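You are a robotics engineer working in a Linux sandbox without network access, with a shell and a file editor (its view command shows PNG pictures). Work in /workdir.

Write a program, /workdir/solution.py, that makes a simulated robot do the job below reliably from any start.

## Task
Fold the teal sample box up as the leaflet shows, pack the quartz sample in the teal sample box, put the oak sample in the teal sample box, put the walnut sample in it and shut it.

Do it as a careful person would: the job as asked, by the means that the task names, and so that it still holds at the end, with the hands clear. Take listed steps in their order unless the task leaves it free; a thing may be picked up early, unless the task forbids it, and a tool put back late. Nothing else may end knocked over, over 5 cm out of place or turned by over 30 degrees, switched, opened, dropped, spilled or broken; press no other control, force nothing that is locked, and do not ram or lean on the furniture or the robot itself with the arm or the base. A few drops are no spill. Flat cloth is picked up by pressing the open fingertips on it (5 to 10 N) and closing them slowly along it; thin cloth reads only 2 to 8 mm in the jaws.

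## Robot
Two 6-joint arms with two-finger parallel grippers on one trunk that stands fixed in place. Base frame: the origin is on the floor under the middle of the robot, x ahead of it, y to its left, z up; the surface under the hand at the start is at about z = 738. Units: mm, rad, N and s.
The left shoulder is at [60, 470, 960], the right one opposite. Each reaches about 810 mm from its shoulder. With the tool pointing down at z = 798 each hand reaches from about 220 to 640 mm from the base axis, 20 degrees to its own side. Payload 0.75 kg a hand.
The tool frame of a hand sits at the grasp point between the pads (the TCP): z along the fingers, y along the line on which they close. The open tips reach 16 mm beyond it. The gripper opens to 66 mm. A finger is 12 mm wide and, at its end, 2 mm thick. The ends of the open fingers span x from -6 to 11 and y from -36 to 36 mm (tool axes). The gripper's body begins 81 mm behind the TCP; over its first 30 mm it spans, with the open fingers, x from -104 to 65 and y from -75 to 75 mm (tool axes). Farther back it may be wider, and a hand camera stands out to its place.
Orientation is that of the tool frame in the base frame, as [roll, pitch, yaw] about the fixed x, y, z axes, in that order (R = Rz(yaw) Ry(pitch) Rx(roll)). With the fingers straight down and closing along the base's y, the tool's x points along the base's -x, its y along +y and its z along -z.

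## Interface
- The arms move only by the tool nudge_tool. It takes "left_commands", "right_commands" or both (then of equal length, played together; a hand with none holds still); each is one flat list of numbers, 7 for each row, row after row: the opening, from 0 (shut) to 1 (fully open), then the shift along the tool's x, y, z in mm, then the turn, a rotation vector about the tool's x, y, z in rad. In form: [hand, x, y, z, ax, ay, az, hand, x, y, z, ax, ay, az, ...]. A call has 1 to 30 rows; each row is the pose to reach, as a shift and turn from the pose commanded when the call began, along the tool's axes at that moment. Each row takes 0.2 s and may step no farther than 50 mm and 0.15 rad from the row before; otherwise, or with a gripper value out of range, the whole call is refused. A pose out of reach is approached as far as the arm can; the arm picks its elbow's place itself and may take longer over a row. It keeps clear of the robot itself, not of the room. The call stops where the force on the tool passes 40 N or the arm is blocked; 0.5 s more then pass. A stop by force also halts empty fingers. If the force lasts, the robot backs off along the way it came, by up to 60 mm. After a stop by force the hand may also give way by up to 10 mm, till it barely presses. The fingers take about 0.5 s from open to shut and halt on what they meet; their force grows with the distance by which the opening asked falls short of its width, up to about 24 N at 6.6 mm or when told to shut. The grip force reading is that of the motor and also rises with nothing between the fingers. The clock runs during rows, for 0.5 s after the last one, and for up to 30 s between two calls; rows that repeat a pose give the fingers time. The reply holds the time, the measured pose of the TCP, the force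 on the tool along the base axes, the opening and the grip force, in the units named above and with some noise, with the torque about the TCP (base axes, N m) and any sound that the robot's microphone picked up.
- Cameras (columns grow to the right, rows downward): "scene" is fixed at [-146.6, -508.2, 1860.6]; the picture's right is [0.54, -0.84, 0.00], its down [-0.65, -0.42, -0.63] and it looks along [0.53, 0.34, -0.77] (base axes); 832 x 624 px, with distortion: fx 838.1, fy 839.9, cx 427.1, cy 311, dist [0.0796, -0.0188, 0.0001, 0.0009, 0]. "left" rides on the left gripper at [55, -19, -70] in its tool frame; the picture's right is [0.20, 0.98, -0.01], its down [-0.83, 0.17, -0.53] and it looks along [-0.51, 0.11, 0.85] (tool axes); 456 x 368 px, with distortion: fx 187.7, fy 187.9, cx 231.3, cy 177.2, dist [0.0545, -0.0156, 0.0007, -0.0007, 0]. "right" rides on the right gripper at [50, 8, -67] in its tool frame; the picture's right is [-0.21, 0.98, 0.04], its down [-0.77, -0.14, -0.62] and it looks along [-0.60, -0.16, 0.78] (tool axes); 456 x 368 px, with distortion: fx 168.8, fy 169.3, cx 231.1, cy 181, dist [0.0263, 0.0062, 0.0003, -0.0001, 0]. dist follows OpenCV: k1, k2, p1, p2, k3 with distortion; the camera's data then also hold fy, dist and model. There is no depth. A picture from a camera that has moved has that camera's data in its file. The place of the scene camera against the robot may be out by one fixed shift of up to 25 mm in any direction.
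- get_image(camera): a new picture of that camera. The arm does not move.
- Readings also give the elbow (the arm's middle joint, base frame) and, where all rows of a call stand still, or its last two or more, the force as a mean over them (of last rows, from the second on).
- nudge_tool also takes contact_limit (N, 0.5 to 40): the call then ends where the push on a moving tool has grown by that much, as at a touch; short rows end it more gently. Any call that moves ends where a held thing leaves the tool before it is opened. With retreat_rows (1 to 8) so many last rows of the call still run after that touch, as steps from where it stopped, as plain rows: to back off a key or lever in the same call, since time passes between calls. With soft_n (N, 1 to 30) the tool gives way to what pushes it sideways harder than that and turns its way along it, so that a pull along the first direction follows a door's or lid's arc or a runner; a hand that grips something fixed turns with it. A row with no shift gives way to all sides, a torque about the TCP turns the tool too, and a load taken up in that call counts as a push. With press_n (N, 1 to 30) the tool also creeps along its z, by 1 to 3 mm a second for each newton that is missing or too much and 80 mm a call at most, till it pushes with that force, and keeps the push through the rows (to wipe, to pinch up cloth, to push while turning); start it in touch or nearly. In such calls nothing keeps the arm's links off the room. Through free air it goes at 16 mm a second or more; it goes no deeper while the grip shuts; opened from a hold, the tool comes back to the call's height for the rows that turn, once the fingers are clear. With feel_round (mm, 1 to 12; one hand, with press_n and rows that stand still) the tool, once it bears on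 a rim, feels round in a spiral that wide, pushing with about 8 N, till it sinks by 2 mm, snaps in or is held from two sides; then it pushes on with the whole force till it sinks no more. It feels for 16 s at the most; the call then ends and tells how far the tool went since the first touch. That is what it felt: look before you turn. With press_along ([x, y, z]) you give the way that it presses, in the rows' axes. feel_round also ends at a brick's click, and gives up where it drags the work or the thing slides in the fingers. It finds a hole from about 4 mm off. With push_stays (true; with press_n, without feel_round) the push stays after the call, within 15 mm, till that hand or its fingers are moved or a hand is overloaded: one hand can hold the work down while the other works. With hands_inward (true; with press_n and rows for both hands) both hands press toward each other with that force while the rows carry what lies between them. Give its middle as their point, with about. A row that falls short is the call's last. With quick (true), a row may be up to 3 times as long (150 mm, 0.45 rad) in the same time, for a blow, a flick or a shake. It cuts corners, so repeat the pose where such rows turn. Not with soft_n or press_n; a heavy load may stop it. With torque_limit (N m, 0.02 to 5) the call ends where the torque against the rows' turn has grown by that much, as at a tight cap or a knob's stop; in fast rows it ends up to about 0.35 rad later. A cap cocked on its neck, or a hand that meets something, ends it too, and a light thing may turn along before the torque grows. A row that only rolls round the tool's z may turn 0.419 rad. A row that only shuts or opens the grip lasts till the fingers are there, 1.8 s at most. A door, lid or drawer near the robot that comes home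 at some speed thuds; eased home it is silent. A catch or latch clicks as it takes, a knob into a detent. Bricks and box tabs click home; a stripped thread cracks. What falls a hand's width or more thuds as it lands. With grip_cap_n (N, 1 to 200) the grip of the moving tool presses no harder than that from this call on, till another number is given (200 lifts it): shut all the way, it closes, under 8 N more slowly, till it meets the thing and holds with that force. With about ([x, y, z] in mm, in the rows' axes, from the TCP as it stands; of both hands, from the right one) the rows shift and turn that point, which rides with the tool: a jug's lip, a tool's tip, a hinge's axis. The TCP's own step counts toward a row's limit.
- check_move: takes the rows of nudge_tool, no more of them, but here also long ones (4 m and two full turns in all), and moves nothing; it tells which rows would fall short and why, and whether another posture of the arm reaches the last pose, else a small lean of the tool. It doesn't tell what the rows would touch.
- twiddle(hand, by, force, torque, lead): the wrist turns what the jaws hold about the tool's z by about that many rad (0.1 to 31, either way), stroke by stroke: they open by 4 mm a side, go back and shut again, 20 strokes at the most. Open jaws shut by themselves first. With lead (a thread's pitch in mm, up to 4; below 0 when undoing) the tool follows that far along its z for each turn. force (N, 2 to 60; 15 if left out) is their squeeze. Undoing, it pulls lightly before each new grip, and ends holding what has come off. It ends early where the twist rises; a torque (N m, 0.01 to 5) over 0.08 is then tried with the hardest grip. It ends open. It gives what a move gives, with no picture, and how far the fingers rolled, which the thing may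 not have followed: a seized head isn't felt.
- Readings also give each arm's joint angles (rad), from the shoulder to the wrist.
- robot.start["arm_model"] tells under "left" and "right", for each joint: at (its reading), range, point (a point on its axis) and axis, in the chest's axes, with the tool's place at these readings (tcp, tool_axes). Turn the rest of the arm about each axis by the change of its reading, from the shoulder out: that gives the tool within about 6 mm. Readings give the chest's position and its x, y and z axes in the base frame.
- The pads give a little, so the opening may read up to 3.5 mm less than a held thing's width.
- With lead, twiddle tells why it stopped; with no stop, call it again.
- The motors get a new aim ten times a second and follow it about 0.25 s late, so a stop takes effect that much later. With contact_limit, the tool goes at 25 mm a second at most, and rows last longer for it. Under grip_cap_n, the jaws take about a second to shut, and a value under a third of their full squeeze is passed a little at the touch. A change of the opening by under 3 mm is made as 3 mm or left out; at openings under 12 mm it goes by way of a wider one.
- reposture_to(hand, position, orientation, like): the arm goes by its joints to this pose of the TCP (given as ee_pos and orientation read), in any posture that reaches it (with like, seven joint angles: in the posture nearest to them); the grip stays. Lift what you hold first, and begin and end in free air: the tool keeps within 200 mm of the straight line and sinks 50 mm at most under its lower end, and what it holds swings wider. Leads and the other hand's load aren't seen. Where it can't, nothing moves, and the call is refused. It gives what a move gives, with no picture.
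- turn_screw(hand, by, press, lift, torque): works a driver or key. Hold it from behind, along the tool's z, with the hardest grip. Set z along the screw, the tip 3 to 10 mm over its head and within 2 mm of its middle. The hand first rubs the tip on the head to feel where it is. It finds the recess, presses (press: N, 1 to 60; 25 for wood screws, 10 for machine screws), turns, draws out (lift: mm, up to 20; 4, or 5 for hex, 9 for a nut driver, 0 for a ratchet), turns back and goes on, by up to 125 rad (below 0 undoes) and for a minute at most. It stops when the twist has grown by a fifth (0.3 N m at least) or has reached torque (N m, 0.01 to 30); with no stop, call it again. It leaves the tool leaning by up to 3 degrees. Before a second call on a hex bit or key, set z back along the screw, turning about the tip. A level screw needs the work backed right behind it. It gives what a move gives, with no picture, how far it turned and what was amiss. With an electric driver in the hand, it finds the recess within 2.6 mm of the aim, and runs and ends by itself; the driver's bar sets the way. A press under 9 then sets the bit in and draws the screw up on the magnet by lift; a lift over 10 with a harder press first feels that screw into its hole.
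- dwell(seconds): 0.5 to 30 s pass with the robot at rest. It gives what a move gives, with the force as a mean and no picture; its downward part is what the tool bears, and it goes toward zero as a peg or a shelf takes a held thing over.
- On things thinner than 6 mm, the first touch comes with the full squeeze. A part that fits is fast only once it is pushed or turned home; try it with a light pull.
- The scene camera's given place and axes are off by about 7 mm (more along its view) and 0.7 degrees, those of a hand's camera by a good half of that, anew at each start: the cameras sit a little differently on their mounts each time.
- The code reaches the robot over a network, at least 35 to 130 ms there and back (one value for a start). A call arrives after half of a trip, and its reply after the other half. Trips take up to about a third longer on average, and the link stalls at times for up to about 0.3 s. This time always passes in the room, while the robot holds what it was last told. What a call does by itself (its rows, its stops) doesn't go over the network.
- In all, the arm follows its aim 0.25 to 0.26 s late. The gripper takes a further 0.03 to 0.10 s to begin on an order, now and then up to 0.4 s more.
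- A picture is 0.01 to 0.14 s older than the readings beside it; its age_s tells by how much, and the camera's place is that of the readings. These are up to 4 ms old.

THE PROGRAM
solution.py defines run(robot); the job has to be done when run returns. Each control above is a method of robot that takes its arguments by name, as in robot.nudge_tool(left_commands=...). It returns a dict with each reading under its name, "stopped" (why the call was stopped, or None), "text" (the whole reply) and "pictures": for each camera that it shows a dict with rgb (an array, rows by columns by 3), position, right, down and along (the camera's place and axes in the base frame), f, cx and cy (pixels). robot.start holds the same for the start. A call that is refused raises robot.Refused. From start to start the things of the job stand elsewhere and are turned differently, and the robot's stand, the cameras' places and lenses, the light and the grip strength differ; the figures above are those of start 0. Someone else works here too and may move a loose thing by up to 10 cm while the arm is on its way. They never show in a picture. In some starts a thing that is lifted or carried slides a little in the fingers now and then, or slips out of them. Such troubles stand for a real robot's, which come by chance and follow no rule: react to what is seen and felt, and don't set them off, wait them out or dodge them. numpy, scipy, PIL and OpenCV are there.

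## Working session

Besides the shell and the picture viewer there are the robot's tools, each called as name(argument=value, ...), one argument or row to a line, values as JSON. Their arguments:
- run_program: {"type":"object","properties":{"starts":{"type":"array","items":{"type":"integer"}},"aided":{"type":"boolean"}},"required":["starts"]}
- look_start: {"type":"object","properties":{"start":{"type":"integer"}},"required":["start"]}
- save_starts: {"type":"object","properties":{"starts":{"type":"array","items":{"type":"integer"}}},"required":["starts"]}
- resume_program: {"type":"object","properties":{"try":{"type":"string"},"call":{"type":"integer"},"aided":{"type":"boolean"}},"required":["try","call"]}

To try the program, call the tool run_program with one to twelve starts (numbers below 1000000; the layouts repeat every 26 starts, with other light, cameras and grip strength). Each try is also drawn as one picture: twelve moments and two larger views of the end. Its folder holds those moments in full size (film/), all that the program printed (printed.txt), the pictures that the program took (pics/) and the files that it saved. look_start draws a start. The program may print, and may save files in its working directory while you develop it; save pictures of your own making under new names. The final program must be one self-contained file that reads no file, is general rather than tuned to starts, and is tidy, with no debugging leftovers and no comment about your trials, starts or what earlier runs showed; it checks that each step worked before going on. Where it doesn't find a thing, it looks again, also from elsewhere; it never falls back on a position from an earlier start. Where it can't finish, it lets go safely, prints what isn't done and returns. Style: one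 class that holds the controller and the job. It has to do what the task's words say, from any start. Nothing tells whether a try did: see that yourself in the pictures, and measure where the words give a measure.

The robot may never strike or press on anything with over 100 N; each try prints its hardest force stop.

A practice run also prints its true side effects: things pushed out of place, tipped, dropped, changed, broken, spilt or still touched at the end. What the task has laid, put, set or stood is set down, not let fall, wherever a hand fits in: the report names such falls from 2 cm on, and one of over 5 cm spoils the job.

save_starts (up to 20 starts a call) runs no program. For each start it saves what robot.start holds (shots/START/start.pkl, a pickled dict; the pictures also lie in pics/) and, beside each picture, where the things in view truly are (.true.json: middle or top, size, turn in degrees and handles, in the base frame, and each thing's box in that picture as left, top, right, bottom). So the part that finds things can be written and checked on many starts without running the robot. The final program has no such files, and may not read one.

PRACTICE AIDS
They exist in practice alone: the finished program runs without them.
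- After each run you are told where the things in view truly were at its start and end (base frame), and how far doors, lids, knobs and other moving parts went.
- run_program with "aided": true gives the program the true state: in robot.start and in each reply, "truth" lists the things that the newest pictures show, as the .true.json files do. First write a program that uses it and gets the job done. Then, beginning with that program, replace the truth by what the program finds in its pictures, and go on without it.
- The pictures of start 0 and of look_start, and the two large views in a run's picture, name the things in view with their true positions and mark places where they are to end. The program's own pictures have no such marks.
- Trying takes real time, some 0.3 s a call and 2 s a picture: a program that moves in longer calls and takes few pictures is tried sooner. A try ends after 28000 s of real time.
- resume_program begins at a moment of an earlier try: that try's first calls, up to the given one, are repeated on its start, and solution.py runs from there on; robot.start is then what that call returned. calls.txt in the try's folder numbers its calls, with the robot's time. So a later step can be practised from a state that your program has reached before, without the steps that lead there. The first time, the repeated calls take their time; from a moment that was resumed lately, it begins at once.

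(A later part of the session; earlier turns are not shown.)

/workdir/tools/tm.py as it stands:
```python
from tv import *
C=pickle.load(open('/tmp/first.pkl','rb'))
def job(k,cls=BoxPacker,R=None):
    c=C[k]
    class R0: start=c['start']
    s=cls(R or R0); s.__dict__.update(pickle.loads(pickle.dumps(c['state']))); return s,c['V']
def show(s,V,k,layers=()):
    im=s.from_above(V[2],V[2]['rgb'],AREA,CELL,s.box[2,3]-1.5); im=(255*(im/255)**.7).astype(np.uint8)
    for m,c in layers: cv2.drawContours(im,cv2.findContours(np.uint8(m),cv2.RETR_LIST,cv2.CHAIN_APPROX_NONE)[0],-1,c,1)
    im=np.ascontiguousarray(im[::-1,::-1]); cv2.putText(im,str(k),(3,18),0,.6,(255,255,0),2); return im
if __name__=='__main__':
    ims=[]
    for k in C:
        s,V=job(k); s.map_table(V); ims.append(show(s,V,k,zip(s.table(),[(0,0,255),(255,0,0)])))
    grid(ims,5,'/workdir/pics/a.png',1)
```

```bash
cd /workdir && sed -n 1430,1720p box.py; cat chain.py; cat dev2.py; cat vf.sh
```

```text
            stages = np.linspace(angle, most, int((most - angle) / 35) + 2)
            for a, b in zip(stages, stages[1:]):
                inward = 4 if b < 70 else 2.5 if b < 145 and 'wing' in name else 0
                self.push(hand, CREASE_MOMENT / length * way(b + 80) - inward * out)
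                self.work(hand, *[at(x, -2 * (b < 70)) for x in np.linspace(a, b, 5)[1:]])
            if most > 140:
                self.bear(hand, way(most + 90), 16)
            self.push(hand, 0 * UP)
            self.work(hand, *map(at, np.linspace(most, .4 * most, 7)[1:]))
        self.rise(70, hand)
        self.finger_y[hand] = 0.
        self.unpin(other)
        return under

    def start_fold(self, name):
        """Start a fold by pinning the panel flat and tipping the rest of the box up by the opposite side."""
        _, crease, out, _ = PANELS[name]
        pin = self.at(crease + 6 * out + [0, 50 if 'side' in name else 225, 4], facing([0, -.45, -1], -LEFT))

        def at(a):
            wall = turned(UP, out, a / 2)
            point = 91.5 * out + 183 * turned(-out, UP, a) + 28 * wall - 30 * LEFT
            return self.at(point, facing(.4 * LEFT - wall, LEFT))

        self.jaw = {'left': 0., 'right': 50.}
        self.swing(left=lift(pin, 90), right=lift(at(0), 70))
        self.pin('left', pin, 20)
        self.move('right', at(0), speed=100)
        self.grip('right', 0)
        for force, angles in ((3, (10, 20, 30, 40)), (0, (30, 20, 10, 0))):
            self.force['right'] = force * UP
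            self.move('right', *map(at, angles))
        self.grip('right', 50)
        self.rise(70, 'right')
        self.unpin('left')

    def fold_ear(self, name, most):
        """Hold a standing side with one hand and sweep its ear inward with the other."""
        side, crease, out, _ = PANELS[name]
        _, wall, outward, _ = PANELS[side]
        hand = 'left' if out[1] > 0 else 'right'
        other = OTHER[hand]

        def at(a):
            point = wall + crease + 28 * UP + 40 * turned(out, -outward, a) - 12 * turned(out, -outward, a + 90)
            T = self.reaching(hand, apply(self.box, point), 90)
            return lift(T, 4.5 * abs(T[2, 0]))

        hold = self.at(wall - 25 * out + 28 * UP, facing((.6 if 'far' in name else .3) * out - UP, SIDE[other] * LEFT))
        self.jaw, start = {hand: 0., other: 50.}, self.fold[name] - 20
        self.swing(**{other: lift(hold, 60), hand: lift(at(start), 60)})
        self.path(speed=100, **{other: hold, hand: at(start)})
        self.grip(other, 0)
        self.exert(other, -8 * UP, 2)
        self.move(hand, *map(at, np.linspace(start, most, 12)[1:]), hold=3)
        self.move(hand, *map(at, np.linspace(most, 70, 6)[1:]))
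        self.exert(other, 0 * UP, 2)
        self.grip(other, 50)
        self.rise(70, *HANDS)

    def crease(self, name, most, aim, least):
        """Fold a panel over to 'most' and farther, until it springs back to about 'aim', or at last to 'least'."""
        folds, started = 0, False
        for effort in (1, 1, .9, 1.1, .8, 1, .7, 1.15, .9, 1.1, 1, .8):
            if self.fold[name] > (aim - 4 if folds < 3 else least):
                return
            self.bring(name)
            started = name in ('far side', 'far wing', 'near wing') and self.fold[name] < 4 and not started
            if started:
                self.attempt(self.start_fold, name)
                self.inspect(name)
                continue
            folded = self.attempt(self.fold_ear, name, most) if name in EARS else \
                self.attempt(self.fold_flat, name, most, effort)
            self.inspect(*(FRONT if name in FRONT else [name]))
            if name in FRONT and self.fold['wall top'] > 8:
                # The pictures tell the sum of the two bends better than each, and the wall top has not been folded yet.
                self.fold.update({name: self.fold[name] + self.fold['wall top'] - 8, 'wall top': 8})
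            if folded and self.fold[name] > .7 * aim:
                folds, most = folds + 1, min(most + 1.3 * (aim - self.fold[name]), 185)
        if self.fold[name] < least:
            raise RuntimeError(f'the {name} does not stay folded')

    def roll_front(self):
        """Stand the front wall up and roll the inner wall over the ears and down."""
        def at(point, lean, width=40):
            return self.astride(point + 35 * AHEAD, lean, -width)

        def way(a):
            return turned(-LEFT, UP, a)

        roll, pin = self.fold['wall top'], self.pinning('left', 15, 50)
        top = np.array([0, -95.5, 51])
        rising = [on_front(a, roll, 21, 3) for a in np.linspace(self.fold['front wall'] - 18, 92, 5)]
        self.jaw = {'left': 0., 'right': 40.}
        self.swing(left=lift(pin, 80), right=at(rising[0] + [0, -50, 90], 35))
        self.pin('left', pin, 20)
        self.move('right', at(rising[0] - 50 * LEFT, 35), at(rising[0], 35), speed=120)
        self.push('right', 3 * LEFT)
        self.work('right', *[at(point, 35) for point in rising[1:]])
        for a, y, z in ((120, 5, -4), (145, 3.5, -7), (147, -1, -7), (155, -2, -9), (168, -2, -10), (180, -2, -10)):
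            if a > 85 + 2 * roll:
                self.push('right', [0, y, z])
                self.work('right', at(top + 28 * way(a) - 2.5 * way(a + 90), 35 - (a - 90) / 7), speed=20, rate=2)
        for a, lean, r in ((15, 22, 21), (30, 18, 22), (45, 12, 26), (60, 4, 34), (69, -6, 44)):
            point = top + 6 * LEFT + r * way(180 + a) - 1.5 * way(270 + a)
            width = (point[1] + 98) / np.cos(np.radians(lean)) + 2 + 7 * (lean < 0)
            self.push('right', 11 * way(260 + a) * UP - 2 * (1 - a / 45) * LEFT)
            self.work('right', at(point, lean, width), speed=30, jaw={'right': width})
        # Squeeze the two walls low down, and rock them, so that the tabs scrape along the floor to their slots.
        self.push('right', 0 * UP)
        self.work('right', at([0, -88, 9], -6, 0), jaw={'right': 0}, hold=3)
        for _ in range(4):
            for lean in (8, -8):
                self.work('right', at([0, -93 + lean / 3, 9], lean, 0), speed=30)
            if self.width('right') < 14:
                break
        self.work('right', self.at([35, -93, 10], facing([-.22, 0, -1], -AHEAD)))
        self.grip('right', 13, 3)
        self.unpin('left')
        self.press_tabs()

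    def press_tabs(self):
        """With the right jaws round the double wall, press on its top until the tabs click home."""
        brow = self.at([-72, -92, 54], facing([.3, -.4, -.87], AHEAD))
        self.swing(left=shifted([0, 60, 60]) @ brow)
        self.move('left', lift(brow, 15), brow)
        for force in (10, 18, 23, 23):
            self.force['left'] = -force * UP
            self.move('left', lift(brow, -2), hold=2)
            if force > 10 and self.clicks < 2:
                self.grip('right', 0, 3)
                self.grip('right', 13, 3)
        self.unpin('left')
        self.grip('right', 40, 3)
        self.rise(100, 'right')

    def lock_front(self):
        for _ in range(5):
            self.bring('inner wall')
            self.clicks = 0
            self.attempt(self.roll_front)
            self.inspect(*FRONT)
            if self.fold['front wall'] > 80 and (self.clicks or self.fold['wall top'] > 75):
                self.fold.update(dict.fromkeys((*FRONT, 'near front ear', 'far front ear'), 90.))
                return
        raise RuntimeError('the tabs of the inner wall do not lock')

    def lift_lid(self, most):
        """Bend the back wall up by the lid's near wing, so that the fingers fit under the lid."""
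        def at(wall, lid):
            return self.at(on_lid(wall, lid, 75, -18) - 85 * AHEAD, facing([0, (wall + lid) / 170, -1], LEFT))

        pin, wall, lid = self.pinning('right', -30, 0), self.fold['back wall'], self.fold['lid']
        self.jaw = {'left': 40., 'right': 0.}
        self.swing(right=lift(pin, 90), left=lift(at(wall, lid), 70))
        self.pin('right', pin, 18)
        self.move('left', at(wall, lid), speed=100)
        self.grip('left', 0)
        self.move('left', *[at(a, lid + 3) for a in np.linspace(wall, most, 7)[1:]])
        self.move('left', *[at(most - less, lid) for less in (14, 28, 42)])
        self.grip('left', 40)
        self.rise(80, 'left')
        self.unpin('right')

    def stand_lid(self, pin):
        """Pin the tray with the right hand and push the lid from behind until the back wall stands."""
        wall, lid = self.fold['back wall'], self.fold['lid']
        start = on_lid(wall, lid, 150, 25)
        lean = -min(70, 40 + .4 * start[2])
        self.jaw = dict.fromkeys(HANDS, 0.)
        self.swing(right=lift(pin, 70), left=self.astride([0, 380, 240], lean))
        self.pin('right', pin, 14)
        self.move('left', self.astride([0, 380, start[2]], lean), self.astride(start, lean), speed=120)
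        for station in ((45, 20, 150), (60, 20, 130), (75, 22, 100), (90, 22, 70)):
            if station[0] + station[1] > min(wall + lid, 100):
                self.move('left', self.astride(on_lid(*station), -70))

    def raise_back(self):
        self.stand_lid(self.at([0, -25, 3], facing([.1, .45, -1], -AHEAD)))
        way_out = (0, 200, 90), (0, 340, 120), (0, 340, 260), (0, 200, 280)
        self.move('left', *[self.astride(point, -70) for point in way_out], speed=100)
        self.unpin('right')

    def lid_height(self):
        return on_lid(self.fold['back wall'], self.fold['lid'], 150)[2]

    def fold_back(self):
        for most in (66, 74, 80, 80, 80):
            if self.lid_height() < 42:
                self.attempt(self.lift_lid, most)
                self.inspect(*BACK)
            if self.lid_height() >= 42:
                raised = self.attempt(self.raise_back)
                self.inspect(*BACK)
                if raised and self.lid_height() > 60:
                    return
        raise RuntimeError('the back wall does not come up')

    def tuck_lid(self):
        """Bring the lid over the tray, pinch its flap in behind the front wall and press it down."""
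        self.stand_lid(self.astride([0, -82, 55], 60))
        back = self.box[:3, 1]
        self.force['left'] = -2 * back - 2 * UP
        self.move('left', *[self.astride(on_lid(90, a, r), lean)
                            for a, r, lean in ((35, 62, -60), (48, 55, -45), (60, 52, -25))], speed=40)
        self.move('left', self.astride(on_lid(90, 61, 52), -20, 60), jaw={'left': 60})
        self.move('left', self.astride(on_lid(90, 62, 52), -37, 60), speed=40)
        self.force = {'left': -2 * UP, 'right': 0 * UP}
        self.work('right', self.goal('right'), hold=2)
        self.move('right', self.astride([0, -90, 60], 60), self.astride([0, -150, 75], 55))
        self.move('right', self.astride([0, -150, 190], 10), speed=120)

        def pinch(lid, flap, above=0, **options):
            """One finger on the lid and one on the flap, for these folds."""
            top, way = on_lid(90, lid, 158), 90 + lid + flap
            span = top - on_lid(90, lid, 183, 0) - 25 * turned(LEFT, UP, way) - 2 * turned(LEFT, UP, way - 90)
            T = self.astride(top + above * UP, np.degrees(np.arctan2(span[2], span[1])), -norm(span))
            self.work('right', T, jaw={'right': norm(span)}, **options)

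        flap, squeeze = min(self.fold['flap'], 70), 0
        pinch(62, flap - 25, 35)
        pinch(72, flap - 25, speed=30)
        pinch(72, flap, speed=20)
        for lid, fold in ((72, flap + 10), (72, flap / 2 + 55), (72, 98), *[(72, 104)] * 3,
                          (75, 104), (77, 104), (80, 102)):
            squeeze = np.clip(squeeze + .12 * (fold - flap) + .13 * (self.lag('right') - self.lag('left'))[1], 0, 14)
            self.force, flap = {'left': -squeeze * back - 2 * UP, 'right': squeeze * (back - .15 * UP)}, fold
            pinch(lid, fold, speed=20, hold=1)
        self.force = {'left': -2 * UP, 'right': 0 * UP}
        self.work('right', self.astride(on_lid(90, 80, 158), 0, -55), jaw={'right': 55}, rate=3)
        self.unpin('left')
        self.move('right', self.astride(on_lid(90, 90, 158, 3.5), 0, -55), speed=15)
        self.bear('right', -UP, 15)
        self.unpin('right')

    # ------------------------------------------------------------------ the job

    def attempt(self, step, *arguments):
        """Run a step and let go if it fails; tells whether it ran through."""
        try:
            outcome = step(*arguments)
            return outcome is None or outcome
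        except RuntimeError as trouble:
            print(f'{step.__name__.replace("_", " ")}: {trouble}')
            self.let_go()
            self.resync()
            return False

    def fold_box(self):
        self.crease('near side', 172, 90, 75)
        self.crease('far side', 185, 90, 75)
        self.crease('far front ear', 170, 90, 80)
        self.crease('near front ear', 176, 90, 80)
        self.crease('front wall', 110, 42, 30)
        self.lock_front()
        self.crease('far back ear', 172, 91, 78)
        self.crease('near back ear', 178, 91, 78)
        self.crease('far wing', 162, 92, 82)
        self.crease('near wing', 162, 92, 82)
        self.crease('flap', 110, 56, 48)
        self.fold_back()

    def shut(self):
        self.inspect()
        for name in itertools.filterfalse(self.packed, SLOTS):
            self.pack(name)
            self.inspect()
        for _ in range(4):
            self.attempt(self.tuck_lid)
            self.inspect(*BACK)
            if self.fold['back wall'] > 80 and self.lid_height() < 62:
                return
        raise RuntimeError('the lid does not stay down')

    def run(self):
        steps = [('lay out the flat box', self.place_blank), ('fold the box up', self.fold_box),
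                 *((f'pack the {name} sample', functools.partial(self.pack, name)) for name in SLOTS),
                 ('shut the box', self.shut)]
        for done, (_, step) in enumerate(steps):
            try:
                step()
            except RuntimeError as trouble:
                self.let_go()
                print(f'Stopped: {trouble}. Not done: {", ".join(name for name, _ in steps[done:])}.')
                return
        print('The box is folded, packed and shut.')


def run(robot):
    BoxPacker(robot).run()
import sys; sys.path.insert(0,'/workdir')
from dev2 import *
@guarded
def run(s): s.run()
"""logging wrapper round box.BoxPacker"""
import pickle,os,sys,traceback,glob
import box
from box import *
np.set_printoptions(linewidth=200,suppress=True,precision=1)
SHORT={'near side':'Ls','far side':'Rs','near front ear':'Lfe','far front ear':'Rfe','near back ear':'Lbe','far back ear':'Rbe','front wall':'fw','wall top':'wt','inner wall':'iw','back wall':'bw','lid':'lid','near wing':'Lw','far wing':'Rw','flap':'flap','base':'base'}
LONG={v:k for k,v in SHORT.items()}
def angles(r): return {SHORT[t['name'][16:].replace('left','near').replace('right','far').replace('lid ','')]:t['now'] for t in r.get('truth',[]) if 'now' in t}
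def true_box(things):
    th={t['name'][16:]:t for t in things if t['name'].startswith('teal')}
    M={'':(0,0),'left side':(-91.5,0),'right side':(91.5,0),'front wall':(0,-96.5),'back wall':(0,96.6)}; ks=[k for k in M if k in th]
    if len(ks)<2: return None
    A=np.array([[*M[k],0] for k in ks]); B=np.array([th[k].get('pivot',th[k]['centre']) for k in ks]); a=A-A.mean(0); b=B-B.mean(0)
    y=np.arctan2((a[:,0]*b[:,1]-a[:,1]*b[:,0]).sum(),(a[:,:2]*b[:,:2]).sum())
    return pose(rot_z(y),B.mean(0)-rot_z(y)@A.mean(0))
def load(run):
    out=[]
    with open(glob.glob(f'/workdir/runs/{run}/log.pkl')[0],'rb') as f:
        while True:
            try: out.append(pickle.load(f))
            except (EOFError,pickle.UnpicklingError): return out
def adopt(s,state):
    state=dict(state); old=state.pop('table',None); s.__dict__.update(state)
    if old is not None: s.bare=np.zeros(GRID.shape[:2],bool); s.bare[10:10+old.shape[0],:old.shape[1]]=old>0
def felt(s,h):
    q=s.joints(h); bend=min((p+SAG*gravity(h,q)-q for p in postures(h,s.cmd[h])),key=norm); w=1/np.array([.25,3.9,2.3,.35,1.,.06])
    return np.linalg.lstsq(s.leverage(h,q).T*1e-3*w[:,None],STIFFNESS*bend*w,rcond=None)[0]
MAPS=('bare','covered','void','strange')
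class X(BoxPacker):
    calls=0; tag=''; gauge=np.eye(4); pending=None
    def __init__(s,robot):
        super().__init__(robot); s.f=open('log.pkl','wb'); s.m=open('marks.pkl','wb'); s.txt=open('log.txt','w'); s.seen={}; s.things={}; s.old={}; s.where={}
        pickle.dump(dict(kind='start',r=robot.start),s.f)
        box.print=lambda *a:s.say(f'<{s.calls} !',re.sub(r' \(the readings.*|; the comm.*','',str(a[0]))[:150]+'>')
    def say(s,*a): print(*a,file=s.txt,flush=True,end=' ')
    def state(s,*also): return {k:v for k,v in s.__dict__.items() if k in also or k not in('robot','f','m','txt','last','outline','mesh',*MAPS,'pending','things','seen','where')}
    def flush(s):
        if s.pending: pickle.dump(dict(s.pending,state=s.state()),s.f); s.f.flush(); s.pending=None
    def send(s):
        try: super().send()
        finally: s.flush()
    def call(s,control,**a):
        s.flush()
        try: r=super().call(control,**a)
        finally: s.calls+=1
        pic=control=='get_image'; s.pending=dict(kind='pic' if pic else 'move',r=r,last=s.last if pic else r,n=s.calls,cam=a.get('camera'))
        if control!='nudge_tool': s.flush()
        else: s.things={}
        s.seen.update(angles(r)); s.things.update({t['name']:t for t in r.get('truth',[])})
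        for n in SLOTS:
            t=s.things.get(n+' sample')
            if t:
                c=np.array(t['centre'])
                if n in s.where and not s.carrying and norm(c-s.where[n])>12: s.say(f'({s.calls} {n} moved {norm(c-s.where[n]):.0f})')
                s.where[n]=c
        for l in r['text'].split('\n'):
            if 'heard' in l or 'leant' in l: s.say(f'({s.calls} {l[:60]})')
        if r['stopped'] and 'left the tool' in r['stopped']: s.say(f'({s.calls} left tool)')
        return r
    def attempt(s,step,*a):
        s.tag={'start_fold':'pre','fold_flat':'','fold_ear':''}.get(step.__name__,step.__name__)+(SHORT.get(a[0],a[0][0]) if a and isinstance(a[0],str) else '')
        if step.__name__ in('park','put_in'): s.say(s.tag)
        ok=super().attempt(step,*a)
        if not ok: s.tag+='?'
        return ok
    def calibrate(s,*a):
        f=super().calibrate(*a); B=true_box(s.things.values())
        if B is not None: s.gauge=s.box@inv(B)
        s.say(f'cal{f:.2f}'); return f
    def slid(s,name,grip):
        d=super().slid(name,grip); t=s.things.get(name+' sample'); T=s.tip('right')@grip
        s.say('slid%s'%('%.0f'%(d@T[:3,0]) if d.any() else '-')+('/%.0f'%((apply(s.gauge,t['centre'])-T[:3,3])@T[:3,0])+(' tilt%.0f'%t['tilt'] if (t.get('tilt') or 0)>3 else '') if t else '')); return d
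    def slide(s,w,f):
        s.say('slide'+''.join(h[0] for h in w)+('(%.0f,%.0f>%.0f,%.0f)'%tuple(np.ravel([list(w.values())[0](u)[:2] for u in (0,1)])) if f<13 else '')); super().slide(w,f)
    def fetch(s,n): super().fetch(n); s.say('at(%.0f,%.0f)'%tuple(s.samples[n][:2,3]))
    def drag(s,T): s.say('to(%.0f,%.0f,%.0f)'%(*T[:2,3],np.degrees(T[1,0]))); super().drag(T)
    def lift_edge(s,*a):
        i=s.void.sum(); r=super().lift_edge(*a); s.say('edge' if s.void.sum()>i else 'poke%s%.0f'%('+' if r else '-',s.seen.get(s.tag,0))); return r
    def measure(s,views,hinges):
        pickle.dump(dict(kind='measure',n=s.calls,hinges=hinges,state=s.state(),last=s.last),s.f)
        u=super().measure(views,hinges); B=true_box(s.things.values()); D=inv(s.gauge@B)@s.box if B is not None else np.eye(4); out=[]
        for n in PANELS:
            k=SHORT[n]; t=s.seen.get(k); v=s.fold[n]
            if k=='wt' and t is not None: t=(t+s.seen.get('iw',t))/2
            if k in('iw','base'): continue
            if n in hinges: out.append((k if k not in s.tag else '')+f'{v:.0f}'+(f'/{t:.0f}' if t is not None and abs(t-v)>2.5 else ''))
            elif t is not None and abs(t-v)>6 and abs(t-s.old.get(k,0))>2 and t>0: out.append(f'{k}{v:.0f}/{t:.0f}')
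            if t is not None: s.old[k]=t
        out+=[f'{k}{v:+.0f}' for k,v in zip('XYA',(D[0,3],D[1,3],150*D[1,0])) if abs(v)>3]+[f'u{1000*u:.0f}']*int(u>.004)
        s.say(s.tag+':'+','.join(out)); s.tag=''; s.mark(); return u
    def mark(s):
        pickle.dump(dict(kind='mark',last={k:v for k,v in s.last.items() if k not in('pictures','truth')},state=s.state(*MAPS),n=s.calls),s.m); s.m.flush(); s.say(f'[{s.calls}]')
    def place_blank(s): super().place_blank(); s.mark()
    def restore(s,run):
        E=[]
        for d in glob.glob(f'/workdir/runs/{run}*'):
            with open(d+('/marks.pkl' if os.path.exists(d+'/marks.pkl') else '/log.pkl'),'rb') as f:
                with contextlib.suppress(EOFError):
                    while True: E+=[e for e in [pickle.load(f)] if e['kind']=='mark']
        e=min(E,key=lambda e:sum(abs(np.array(e['last'][k])-s.last[k]).sum() for k in ('left_ee_pos','right_ee_pos'))+.3*abs(e['last']['t']-s.last['t']))
        adopt(s,e['state']); s.say('restored',e['n'])
def guarded(job):
    def run(robot):
        if 'left' not in robot.start.get('pictures',{}) or 'right' not in robot.start['pictures']:
            robot.start['pictures']=pickle.load(open('/workdir/shots/0/start.pkl','rb'))['pictures']
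        s=X(robot)
        try: job(s)
        except Exception as e: s.say('EXC',repr(e)[:300],[(f.name,f.lineno) for f in traceback.extract_tb(e.__traceback__)][1:])
        s.flush(); s.say('END',s.calls)
    return run
#!/bin/bash
# vf.sh [run]: history of every start of a run (dev2 log); M=1 keeps the marks
r=${1:-$(ls /workdir/runs | sort -V | tail -1)}; for d in $(ls -d /workdir/runs/${r%%_*}_start${2:-*} | sort -V); do echo -n "== $(basename $d): "; if [ -n "$M" ]; then cat $d/log.txt; else sed -E 's/\[[0-9]+\] //g' $d/log.txt; fi; echo; done
```

```bash
cd /workdir && M=1 ./vf.sh 095 217 | cut -c1-1500; echo; M=1 ./vf.sh 095 246 | cut -c1-1800; echo;  M=1 ./vf.sh 095 225 | cut -c1-1000; grep -n "def rake" -A22 box_088.py; cat tools/dr.py; cat tools/full.py; cat tools/ed.py
```

```text
== 095_start217: cal1.00 cal0.97 parkw (21 walnut moved 80) <23 ! park: no hold on the walnut sample> parkw slider(559,-82>505,-130) (35 walnut moved 68) at(508,-128) parkw slid1/2 parko slider(550,62>450,-70) at(555,59) parko slider(555,59>445,-65) at(557,57) parko slider(557,57>445,-65) at(557,58) parko slider(557,58>445,-65) at(558,58) parko slider(558,58>445,-65) at(558,58) parko slider(558,58>445,-65) at(559,58) parko slider(559,58>445,-65) at(557,60) parko slider(557,60>445,-65) at(557,60) parko slider(557,60>445,-65) at(558,60) parko slider(558,60>445,-65) at(558,60) parko slider(558,60>445,-65) at(559,61) <223 ! Stopped: a sample stays in the way. Not done: lay out the flat box, fold the box up, pack the quartz sample, pack the oak sample, pack the walnut samp> END 223 

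== 095_start246: cal0.99 cal0.96 parkq (23 left tool) <24 ! park: stopped in row 3 (right hand): the held thing left the tool> parkq slid-2/0 to(424,0,6) slidel (51 walnut moved 29) parkw <59 ! park: there is no room on the table> parkw <67 ! park: there is no room on the table> parkw slid-0/2 to(424,0,6) slidelr <96 ! drag: stopped in row 3 (left hand): the force on the tool passed its limit at 40 N> to(424,0,6) slidelr to(424,0,6) slidelr to(424,0,6) slidelr to(424,0,6) slidelr to(424,0,6) slidelr cal0.92 [207] poke+28 Ls:89 [242] to(419,0,6) slidelr drag: [257] preRs:8 [278] Rs:86 [308] Rs:91 [335] Rfe:87 [353] Lfe:86 [371] Lfe:92 [389] poke+5 fw:32/45,wt18/6 [418] (446 heard: click, click) roll_front:fw90,wt94/90 [463] Rbe:92 [481] Lbe:90 [499] to(426,-104,6) slidelr drag: [520] preRw:4 [541] poke+24 Rw:96 [576] preLw:2/5 [597] poke-40 Lw?:39 [620] Lw:96 [648] to(426,-104,6) slidelr drag: [663] poke+22 flap:58 [692] lift_lid:bw14,3/0,Lw96/90 [714] raise_back:bw28,lid4 [736] : [745] put_inq slid1/-1 put_inq: [772] put_ino slid-0/1 put_ino: [799] put_inw slid-2/1 put_inw: [827] tuck_lid:bw90/88,107/93,flap58/87 [872] <872 ! The box is folded, packed and shut.> END 872 

== 095_start225: cal0.93 cal0.96 parko slid1/4 parkq slid-1/-4 parkw slidel(614,87>460,-80) (49 walnut moved 208) (51 walnut moved 29) at(452,-86) parkw slid-4/-6 to(419,-15,9) slidelr to(419,-15,9) slidelr cal0.97 [125] poke+23 Ls:90 [160] preRs:6 [181] poke+13 Rs:85 [217] Rs:92 [244] Rfe:90 [262] Lfe:86 [280] poke+2 fw:46,wt7 [309] (325 left tool) (330 heard: click, click) roll_front:fw90,wt85/90 [355] Rbe:90 [373] to(419,-20,9) slidelr drag: [390] Lbe:92 [408] to(426,-139,6) slidelr drag: [428] to(426,-139,6) slidelr drag: [449] preRw:6 [470] poke+24 Rw:100 [505] preLw:4 [526] poke-36 Lw?:34 [549] Lw:96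 [577] poke-34 flap?:34 [599] flap:58 [622] lift_lid:bw17,0 [644] raise_back:bw29,lid6 [666] : [675] put_inq slid-2/0 put_inq: [702] put_ino slid0/1 put_ino: [730] put_inw slid2/1 put_inw: [758] tuck_lid:bw90,106/92,flap58/87 [803] <803 ! The box is folded, packed and shut.> END 803 
1124:    def rake(self, name):
1125-        """Pull a sample that lies beyond the jaws' reach toward the shoulder."""
1126-        top = self.samples[name][:3, 3]
1127-        away = (top - SHOULDER['right']) * LEVEL
1128-        azimuth, behind = np.degrees(np.arctan2(away[1], away[0])), min(38, 738 - norm(away))
1129-
1130-        def at(r, z):
1131-            return pose(tilted(azimuth, 46, azimuth + 90), top + (behind + r) * unit(away) + z * UP)
1132-
1133-        self.jaw['right'] = 34.
1134-        self.swing(right=at(0, 60))
1135-        self.move('right', at(0, -9))
1136-        self.move('right', at(-110, -9))
1137-        self.move('right', at(-105, -5), at(-105, 80))
1138-        self.find_sample(name)
1139-
1140-    def park(self, name, zone):
1141-        """Set a sample down on a free spot of the table, outside the zone and within easy reach."""
1142-        here, far = self.samples[name][:2, 3], norm(GRID - SHOULDER['right'][:2], axis=2)
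1143-        room = np.min([depth(~zone) - 55, depth(self.table) - 42, 535 - far, far - 260, GRID[..., 0] - 285,
1144-                       *(norm(GRID - T[:2, 3], axis=2) - 100 for other, T in self.samples.items() if other != name)], 0)
1145-        worth = np.minimum(room, 25) - .04 * norm(GRID - here, axis=2)
1146-        spot = np.unravel_index(worth.argmax(), worth.shape)
# dr.py run: true blank pose at each picture where it changed
from m2 import *
for run in sys.argv[1:]:
    old=None; o=run+': '
    for e in load(run)[1:]:
        if e['kind']=='pic':
            B=true_box(e['r'].get('truth',[]))
            if B is not None:
                v=np.r_[B[:2,3],np.degrees(np.arctan2(B[1,0],B[0,0]))]; m=e['state']['box']
                if old is None or abs(v-old).max()>2: o+='%d(%.0f,%.0f,%.0f) '%(e['n'],*v); old=v
            if e['state']['fold']['near side']>5: break
    print(o)
# full.py run a b : tip|lag|jaw, felt force and true changes for calls a..b
from m2 import *
run=sys.argv[1]; a,b=map(int,sys.argv[2:4]); s=BoxPacker(Fake); shown={}; prev={}
for e in load(run)[1:]:
    if e['kind']!='move' or not a<=e['n']<=b: continue
    s.last=e['last']; adopt(s,e['state']); out=''; I=inv(s.box)
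    for h in HANDS:
        p=(I@s.tip(h))[:3,3]; g=(I@s.goal(h))[:3,3]; key=np.r_[p,g,s.width(h),s.pushing[h]/3]
        if h in prev and abs(key-prev[h]).max()<1.5: continue
        prev[h]=key; out+=' %s(%.0f %.0f %.0f|%.0f %.0f %.0f|w%.0f F%.0f %.0f %.0f)'%(h[0].upper(),*p,*(p-g),s.width(h),*felt(s,h))
    A=angles(s.last); B=true_box(s.last.get('truth',[]))
    if B is not None: D=I@B; A.update(bx=D[0,3],by=D[1,3],bz=D[2,3],ba=np.degrees(D[1,0]))
    for t in s.last.get('truth',[]):
        if t['name'].endswith(' sample'): A.update({t['name'][0]+k:v for k,v in zip('xyzt',[*apply(I,t['centre']),t.get('tilt') or 0])})
    for n,v in A.items():
        if abs(v-shown.setdefault(n,v))>1.8: out+=f' {n}={v:.0f}'; shown[n]=v
    if out: print(e['n'],out.replace('-0 ','0 ').replace('-0|','0|'),(e['last']['stopped'] or '')[:80])
class Ed:
    def __init__(s,p='/workdir/box.py'): s.p=p; s.t=open(p).read()
    def __call__(s,a,b):
        assert s.t.count(a)==1,(s.t.count(a),a)
        s.t=s.t.replace(a,b); open(s.p,'w').write(s.t)
    def between(s,a,z,b): i=s.t.index(a); s(s.t[i:s.t.index(z,i)],b)
rep=Ed()
```

```bash
cd /workdir && cat tools/top.py; cat tools/dry4.py; cat tools/ly.py; cat tools/smp.py; ls tools
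```

```text
import sys; sys.path.insert(0,'/workdir')
from box import *
from smp import things
from plot import grid
import pickle
ims=[]
for k in map(int,sys.argv[1:]):
    class R: start=pickle.load(open(f'/workdir/shots/{k}/start.pkl','rb'))
    s=BoxPacker(R); v=s.view('scene',R.start['pictures']['scene']); T=things(k); res=4
    im=s.from_above(v,v['rgb'],((0,1000),(-700,900)),res,T['teal sample box']['centre'][2])
    im=(255*(im/255)**.7).astype(np.uint8); f=lambda x,y:(int((y+700)/res),int(x/res))
    cv2.line(im,f(185,-600),f(185,600),(255,0,0),1)
    for y in (470,-470): cv2.circle(im,f(60,y),int(555/res),(0,0,255),1)
    cv2.rectangle(im,f(420-143,-207),f(420+143,373),(255,0,255),1)
    for n in SLOTS:
        if n+' sample' in T: cv2.circle(im,f(*T[n+' sample']['centre'][:2]),10,(255,255,0),1)
    im=np.ascontiguousarray(im[::-1,::-1]); cv2.putText(im,str(k),(3,18),0,.6,(255,255,0),2); ims.append(im)
grid(ims,4,'/workdir/pics/a.png',1)
# dry4.py k..: whole job with an ideal robot on the real first survey of these starts
from tm import *
from dry2 import Ideal
from smp import things
import time
LEAF={217:(628,448,-41),246:(679,259,-64),225:(656,317,-53)}
class D(BoxPacker):
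    tag=name=''; leaf=None
    def attempt(s,step,*a):
        s.tag=step.__name__; s.name=s.tag[:5].replace('fold_','')+(SHORT.get(a[0],a[0][0]) if a and isinstance(a[0],str) else '')
        if s.tag in('park','put_in'): s.out.append(s.name)
        r=super().attempt(step,*a); s.name='look'; return r
    def solve(s,hand,T,near,other,stay):
        r=super().solve(hand,T,near,other,stay)
        if stay==8: s.twist[s.name]=max(s.twist.get(s.name,0),round(np.degrees(r[2])))
        return r
    def send(s):
        for row in s.rows:
            B={h:s.balls(h,min(postures(h,row[h][0] if h in row else s.cmd[h]),key=lambda q:norm(q-s.want[h]))) for h in HANDS}
            for c,r,_ in B.values():
                if s.leaf is None: g=(read(s.clear,c)+.45*(c[:,2]-s.box[2,3])-r).min()
                else: p=apply(s.leaf,c); g=(norm(p-np.clip(p,[-210,0,0],[210,0,297]),axis=1)-r).min()
                s.least[s.name]=round(min(s.least.get(s.name,999),g))
        super().send()
    def measure(s,v,hinges):
        for n in hinges: s.fold[n]=5 if s.tag=='start_fold' else 90 if s.tag in('roll_front','tuck_lid') else {'flap':57,'front wall':48,'wall top':4,'back wall':25,'lid':3}.get(n,91)
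        return 0
    def look(s,*a): return [None]
    def map_table(s,v): super().map_table([x for x in v if x])
    def find_blank(s): s.inspect(); return []
    def calibrate(s,*a): return 1
    def survey(s,*a): s.map_table([]); return True
    def see_samples(s,v): return set(s.samples)
    def spot_samples(s,*a,**k): return []
    def holds_sample(s): s.held=min(s.samples,key=lambda n:norm((s.samples[n]-s.goal('right'))[:3,3])); s.rel=inv(s.goal('right'))@s.samples[s.held]; return True
    def grip(s,h,w,*a):
        super().grip(h,w,*a)
        if w==57:
            G=s.goal(h); T=G@s.rel; s.samples[s.held]=pose(rot_z(np.arctan2(G[1,0],G[0,0])),[*T[:2,3],s.box[2,3]+18.5]); s.out.append('(%.0f,%.0f t%.0f)'%(*T[:2,3],np.degrees(np.arccos(-G[2,2]))))
    def fetch(s,n): s.fetched=n; super().fetch(n)
    def slide(s,ways,f):
        super().slide(ways,f)
        if f<13:
            (h,w),=ways.items(); T=s.samples[s.fetched].copy(); T[:3,3]=w(1); s.samples[s.fetched]=T; s.out.append('slide%s(%.0f,%.0f)'%(h[0],*T[:2,3]))
    def drag(s,target): super().drag(target); s.box=target; s.out.append('drag')
def make(k):
    R=Ideal(C[k]['start']); s,V=job(k,D,R); R.job=s; s.out=[]; s.twist={}; s.least={}
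    for n in SLOTS:
        if n not in s.samples: t=things(k)[n+' sample']; s.samples[n]=pose(rot_z(np.radians(t['yaw'])),[*t['centre'][:2],s.box[2,3]+18.5])
    s.map_table(V); s.clear=depth(~s.table()[1])
    if k in LEAF: x,y,a=LEAF[k]; s.leaf=inv(pose(rot_z(np.radians(a)),[x,y,s.box[2,3]])@pose(rot_x(-.47),[0,-96,0]))
    return s
if __name__=='__main__':
  for k in map(int,sys.argv[1:]):
    s=make(k); t0=time.time(); box.print=lambda x:s.out.append('<'+x[:70]+'>'); s.run()
    print(k,round(time.time()-t0),'s',' '.join(k for k,g in itertools.groupby(s.out))[:900],'\n  leaf',{a:b for a,b in s.least.items() if b<30},'twist',{a:b for a,b in s.twist.items() if b>6})
from smp import *
import os
ks=sorted(int(k) for k in os.listdir('/workdir/shots') if k.isdigit())
def stands(L):
    G=[]
    for k in ks:
        if k%26==L:
            b=things(k).get('teal sample box')
            if not b: print('(no box',k,end=') '); continue
            v=np.array([*b['centre'][:2],b.get('yaw',b.get('turn'))])
            for g in G:
                if abs(g[0]-v).max()<6: g[1].append(k); break
            else: G.append((v,[k]))
    return G
if __name__=='__main__':
    for L in range(26): print(f'{L:2d}:',' '.join('%d(%.0f,%.0f,%.0f)x%d'%(g[1][0],*g[0],len(g[1])) for g in stands(L)))
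import json,glob,numpy as np,pickle,sys
def things(k):
    T={}
    for f in glob.glob(f'/workdir/shots/{k}/pics/*.true.json'):
        d=json.load(open(f)); d=d if isinstance(d,list) else d.get('things',d)
        for t in d: T.setdefault(t['name'],dict(t,c=''))['c']+=f.split('_')[-1][0]
    return T
if __name__=='__main__':
  for k in map(int,sys.argv[1:]):
    T=things(k); b=T.get('teal sample box',{'centre':[0,0]})
    if k==0: print(T['oak sample'])
    o=f'{k:2d} box {b["centre"][0]:.0f},{b["centre"][1]:.0f},{b.get("yaw",b.get("turn"))} '
    for n in ('quartz','oak','walnut'):
        t=T.get(n+' sample')
        if t:
            c=np.array(t['centre']); d=c[:2]-[60,-470]; y=t.get('yaw',t.get('turn'))
            o+=f'| {c[0]:.0f},{c[1]:.0f} r{np.hypot(*d):.0f} a{(y-np.degrees(np.arctan2(d[1],d[0]))+90)%180-90:.0f} {t["c"]} '
        else: o+='| - '
    print(o,[n for n in T if 'sample' not in n])
__pycache__
a1.py
a2.py
a3.py
a4.py
a5.py
a6.py
a7.py
b1.py
b2.py
b3.py
b4.py
b5.py
b6.py
b7.py
b8.py
bb.py
blk.py
cal.pkl
cc.py
clr.py
dr.py
dry.py
dry2.py
dry3.py
dry4.py
ds.py
e.py
ed.py
feat.py
feat2.py
feat3.py
ff.py
full.py
geom0.py
jq.py
k1.py
k2.pkl
k2.py
k3.py
lg.py
ly.py
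m1.py
m2.py
off.py
pk.py
pl.py
plot.py
r1.py
s1.py
s2.py
s3.py
s4.py
s5.py
s6.py
s7.py
shots.py
show.py
smp.py
st.py
stg.py
t1.py
tab.py
tcache.py
tm.py
top.py
top2.py
tv.py
vs.py
```

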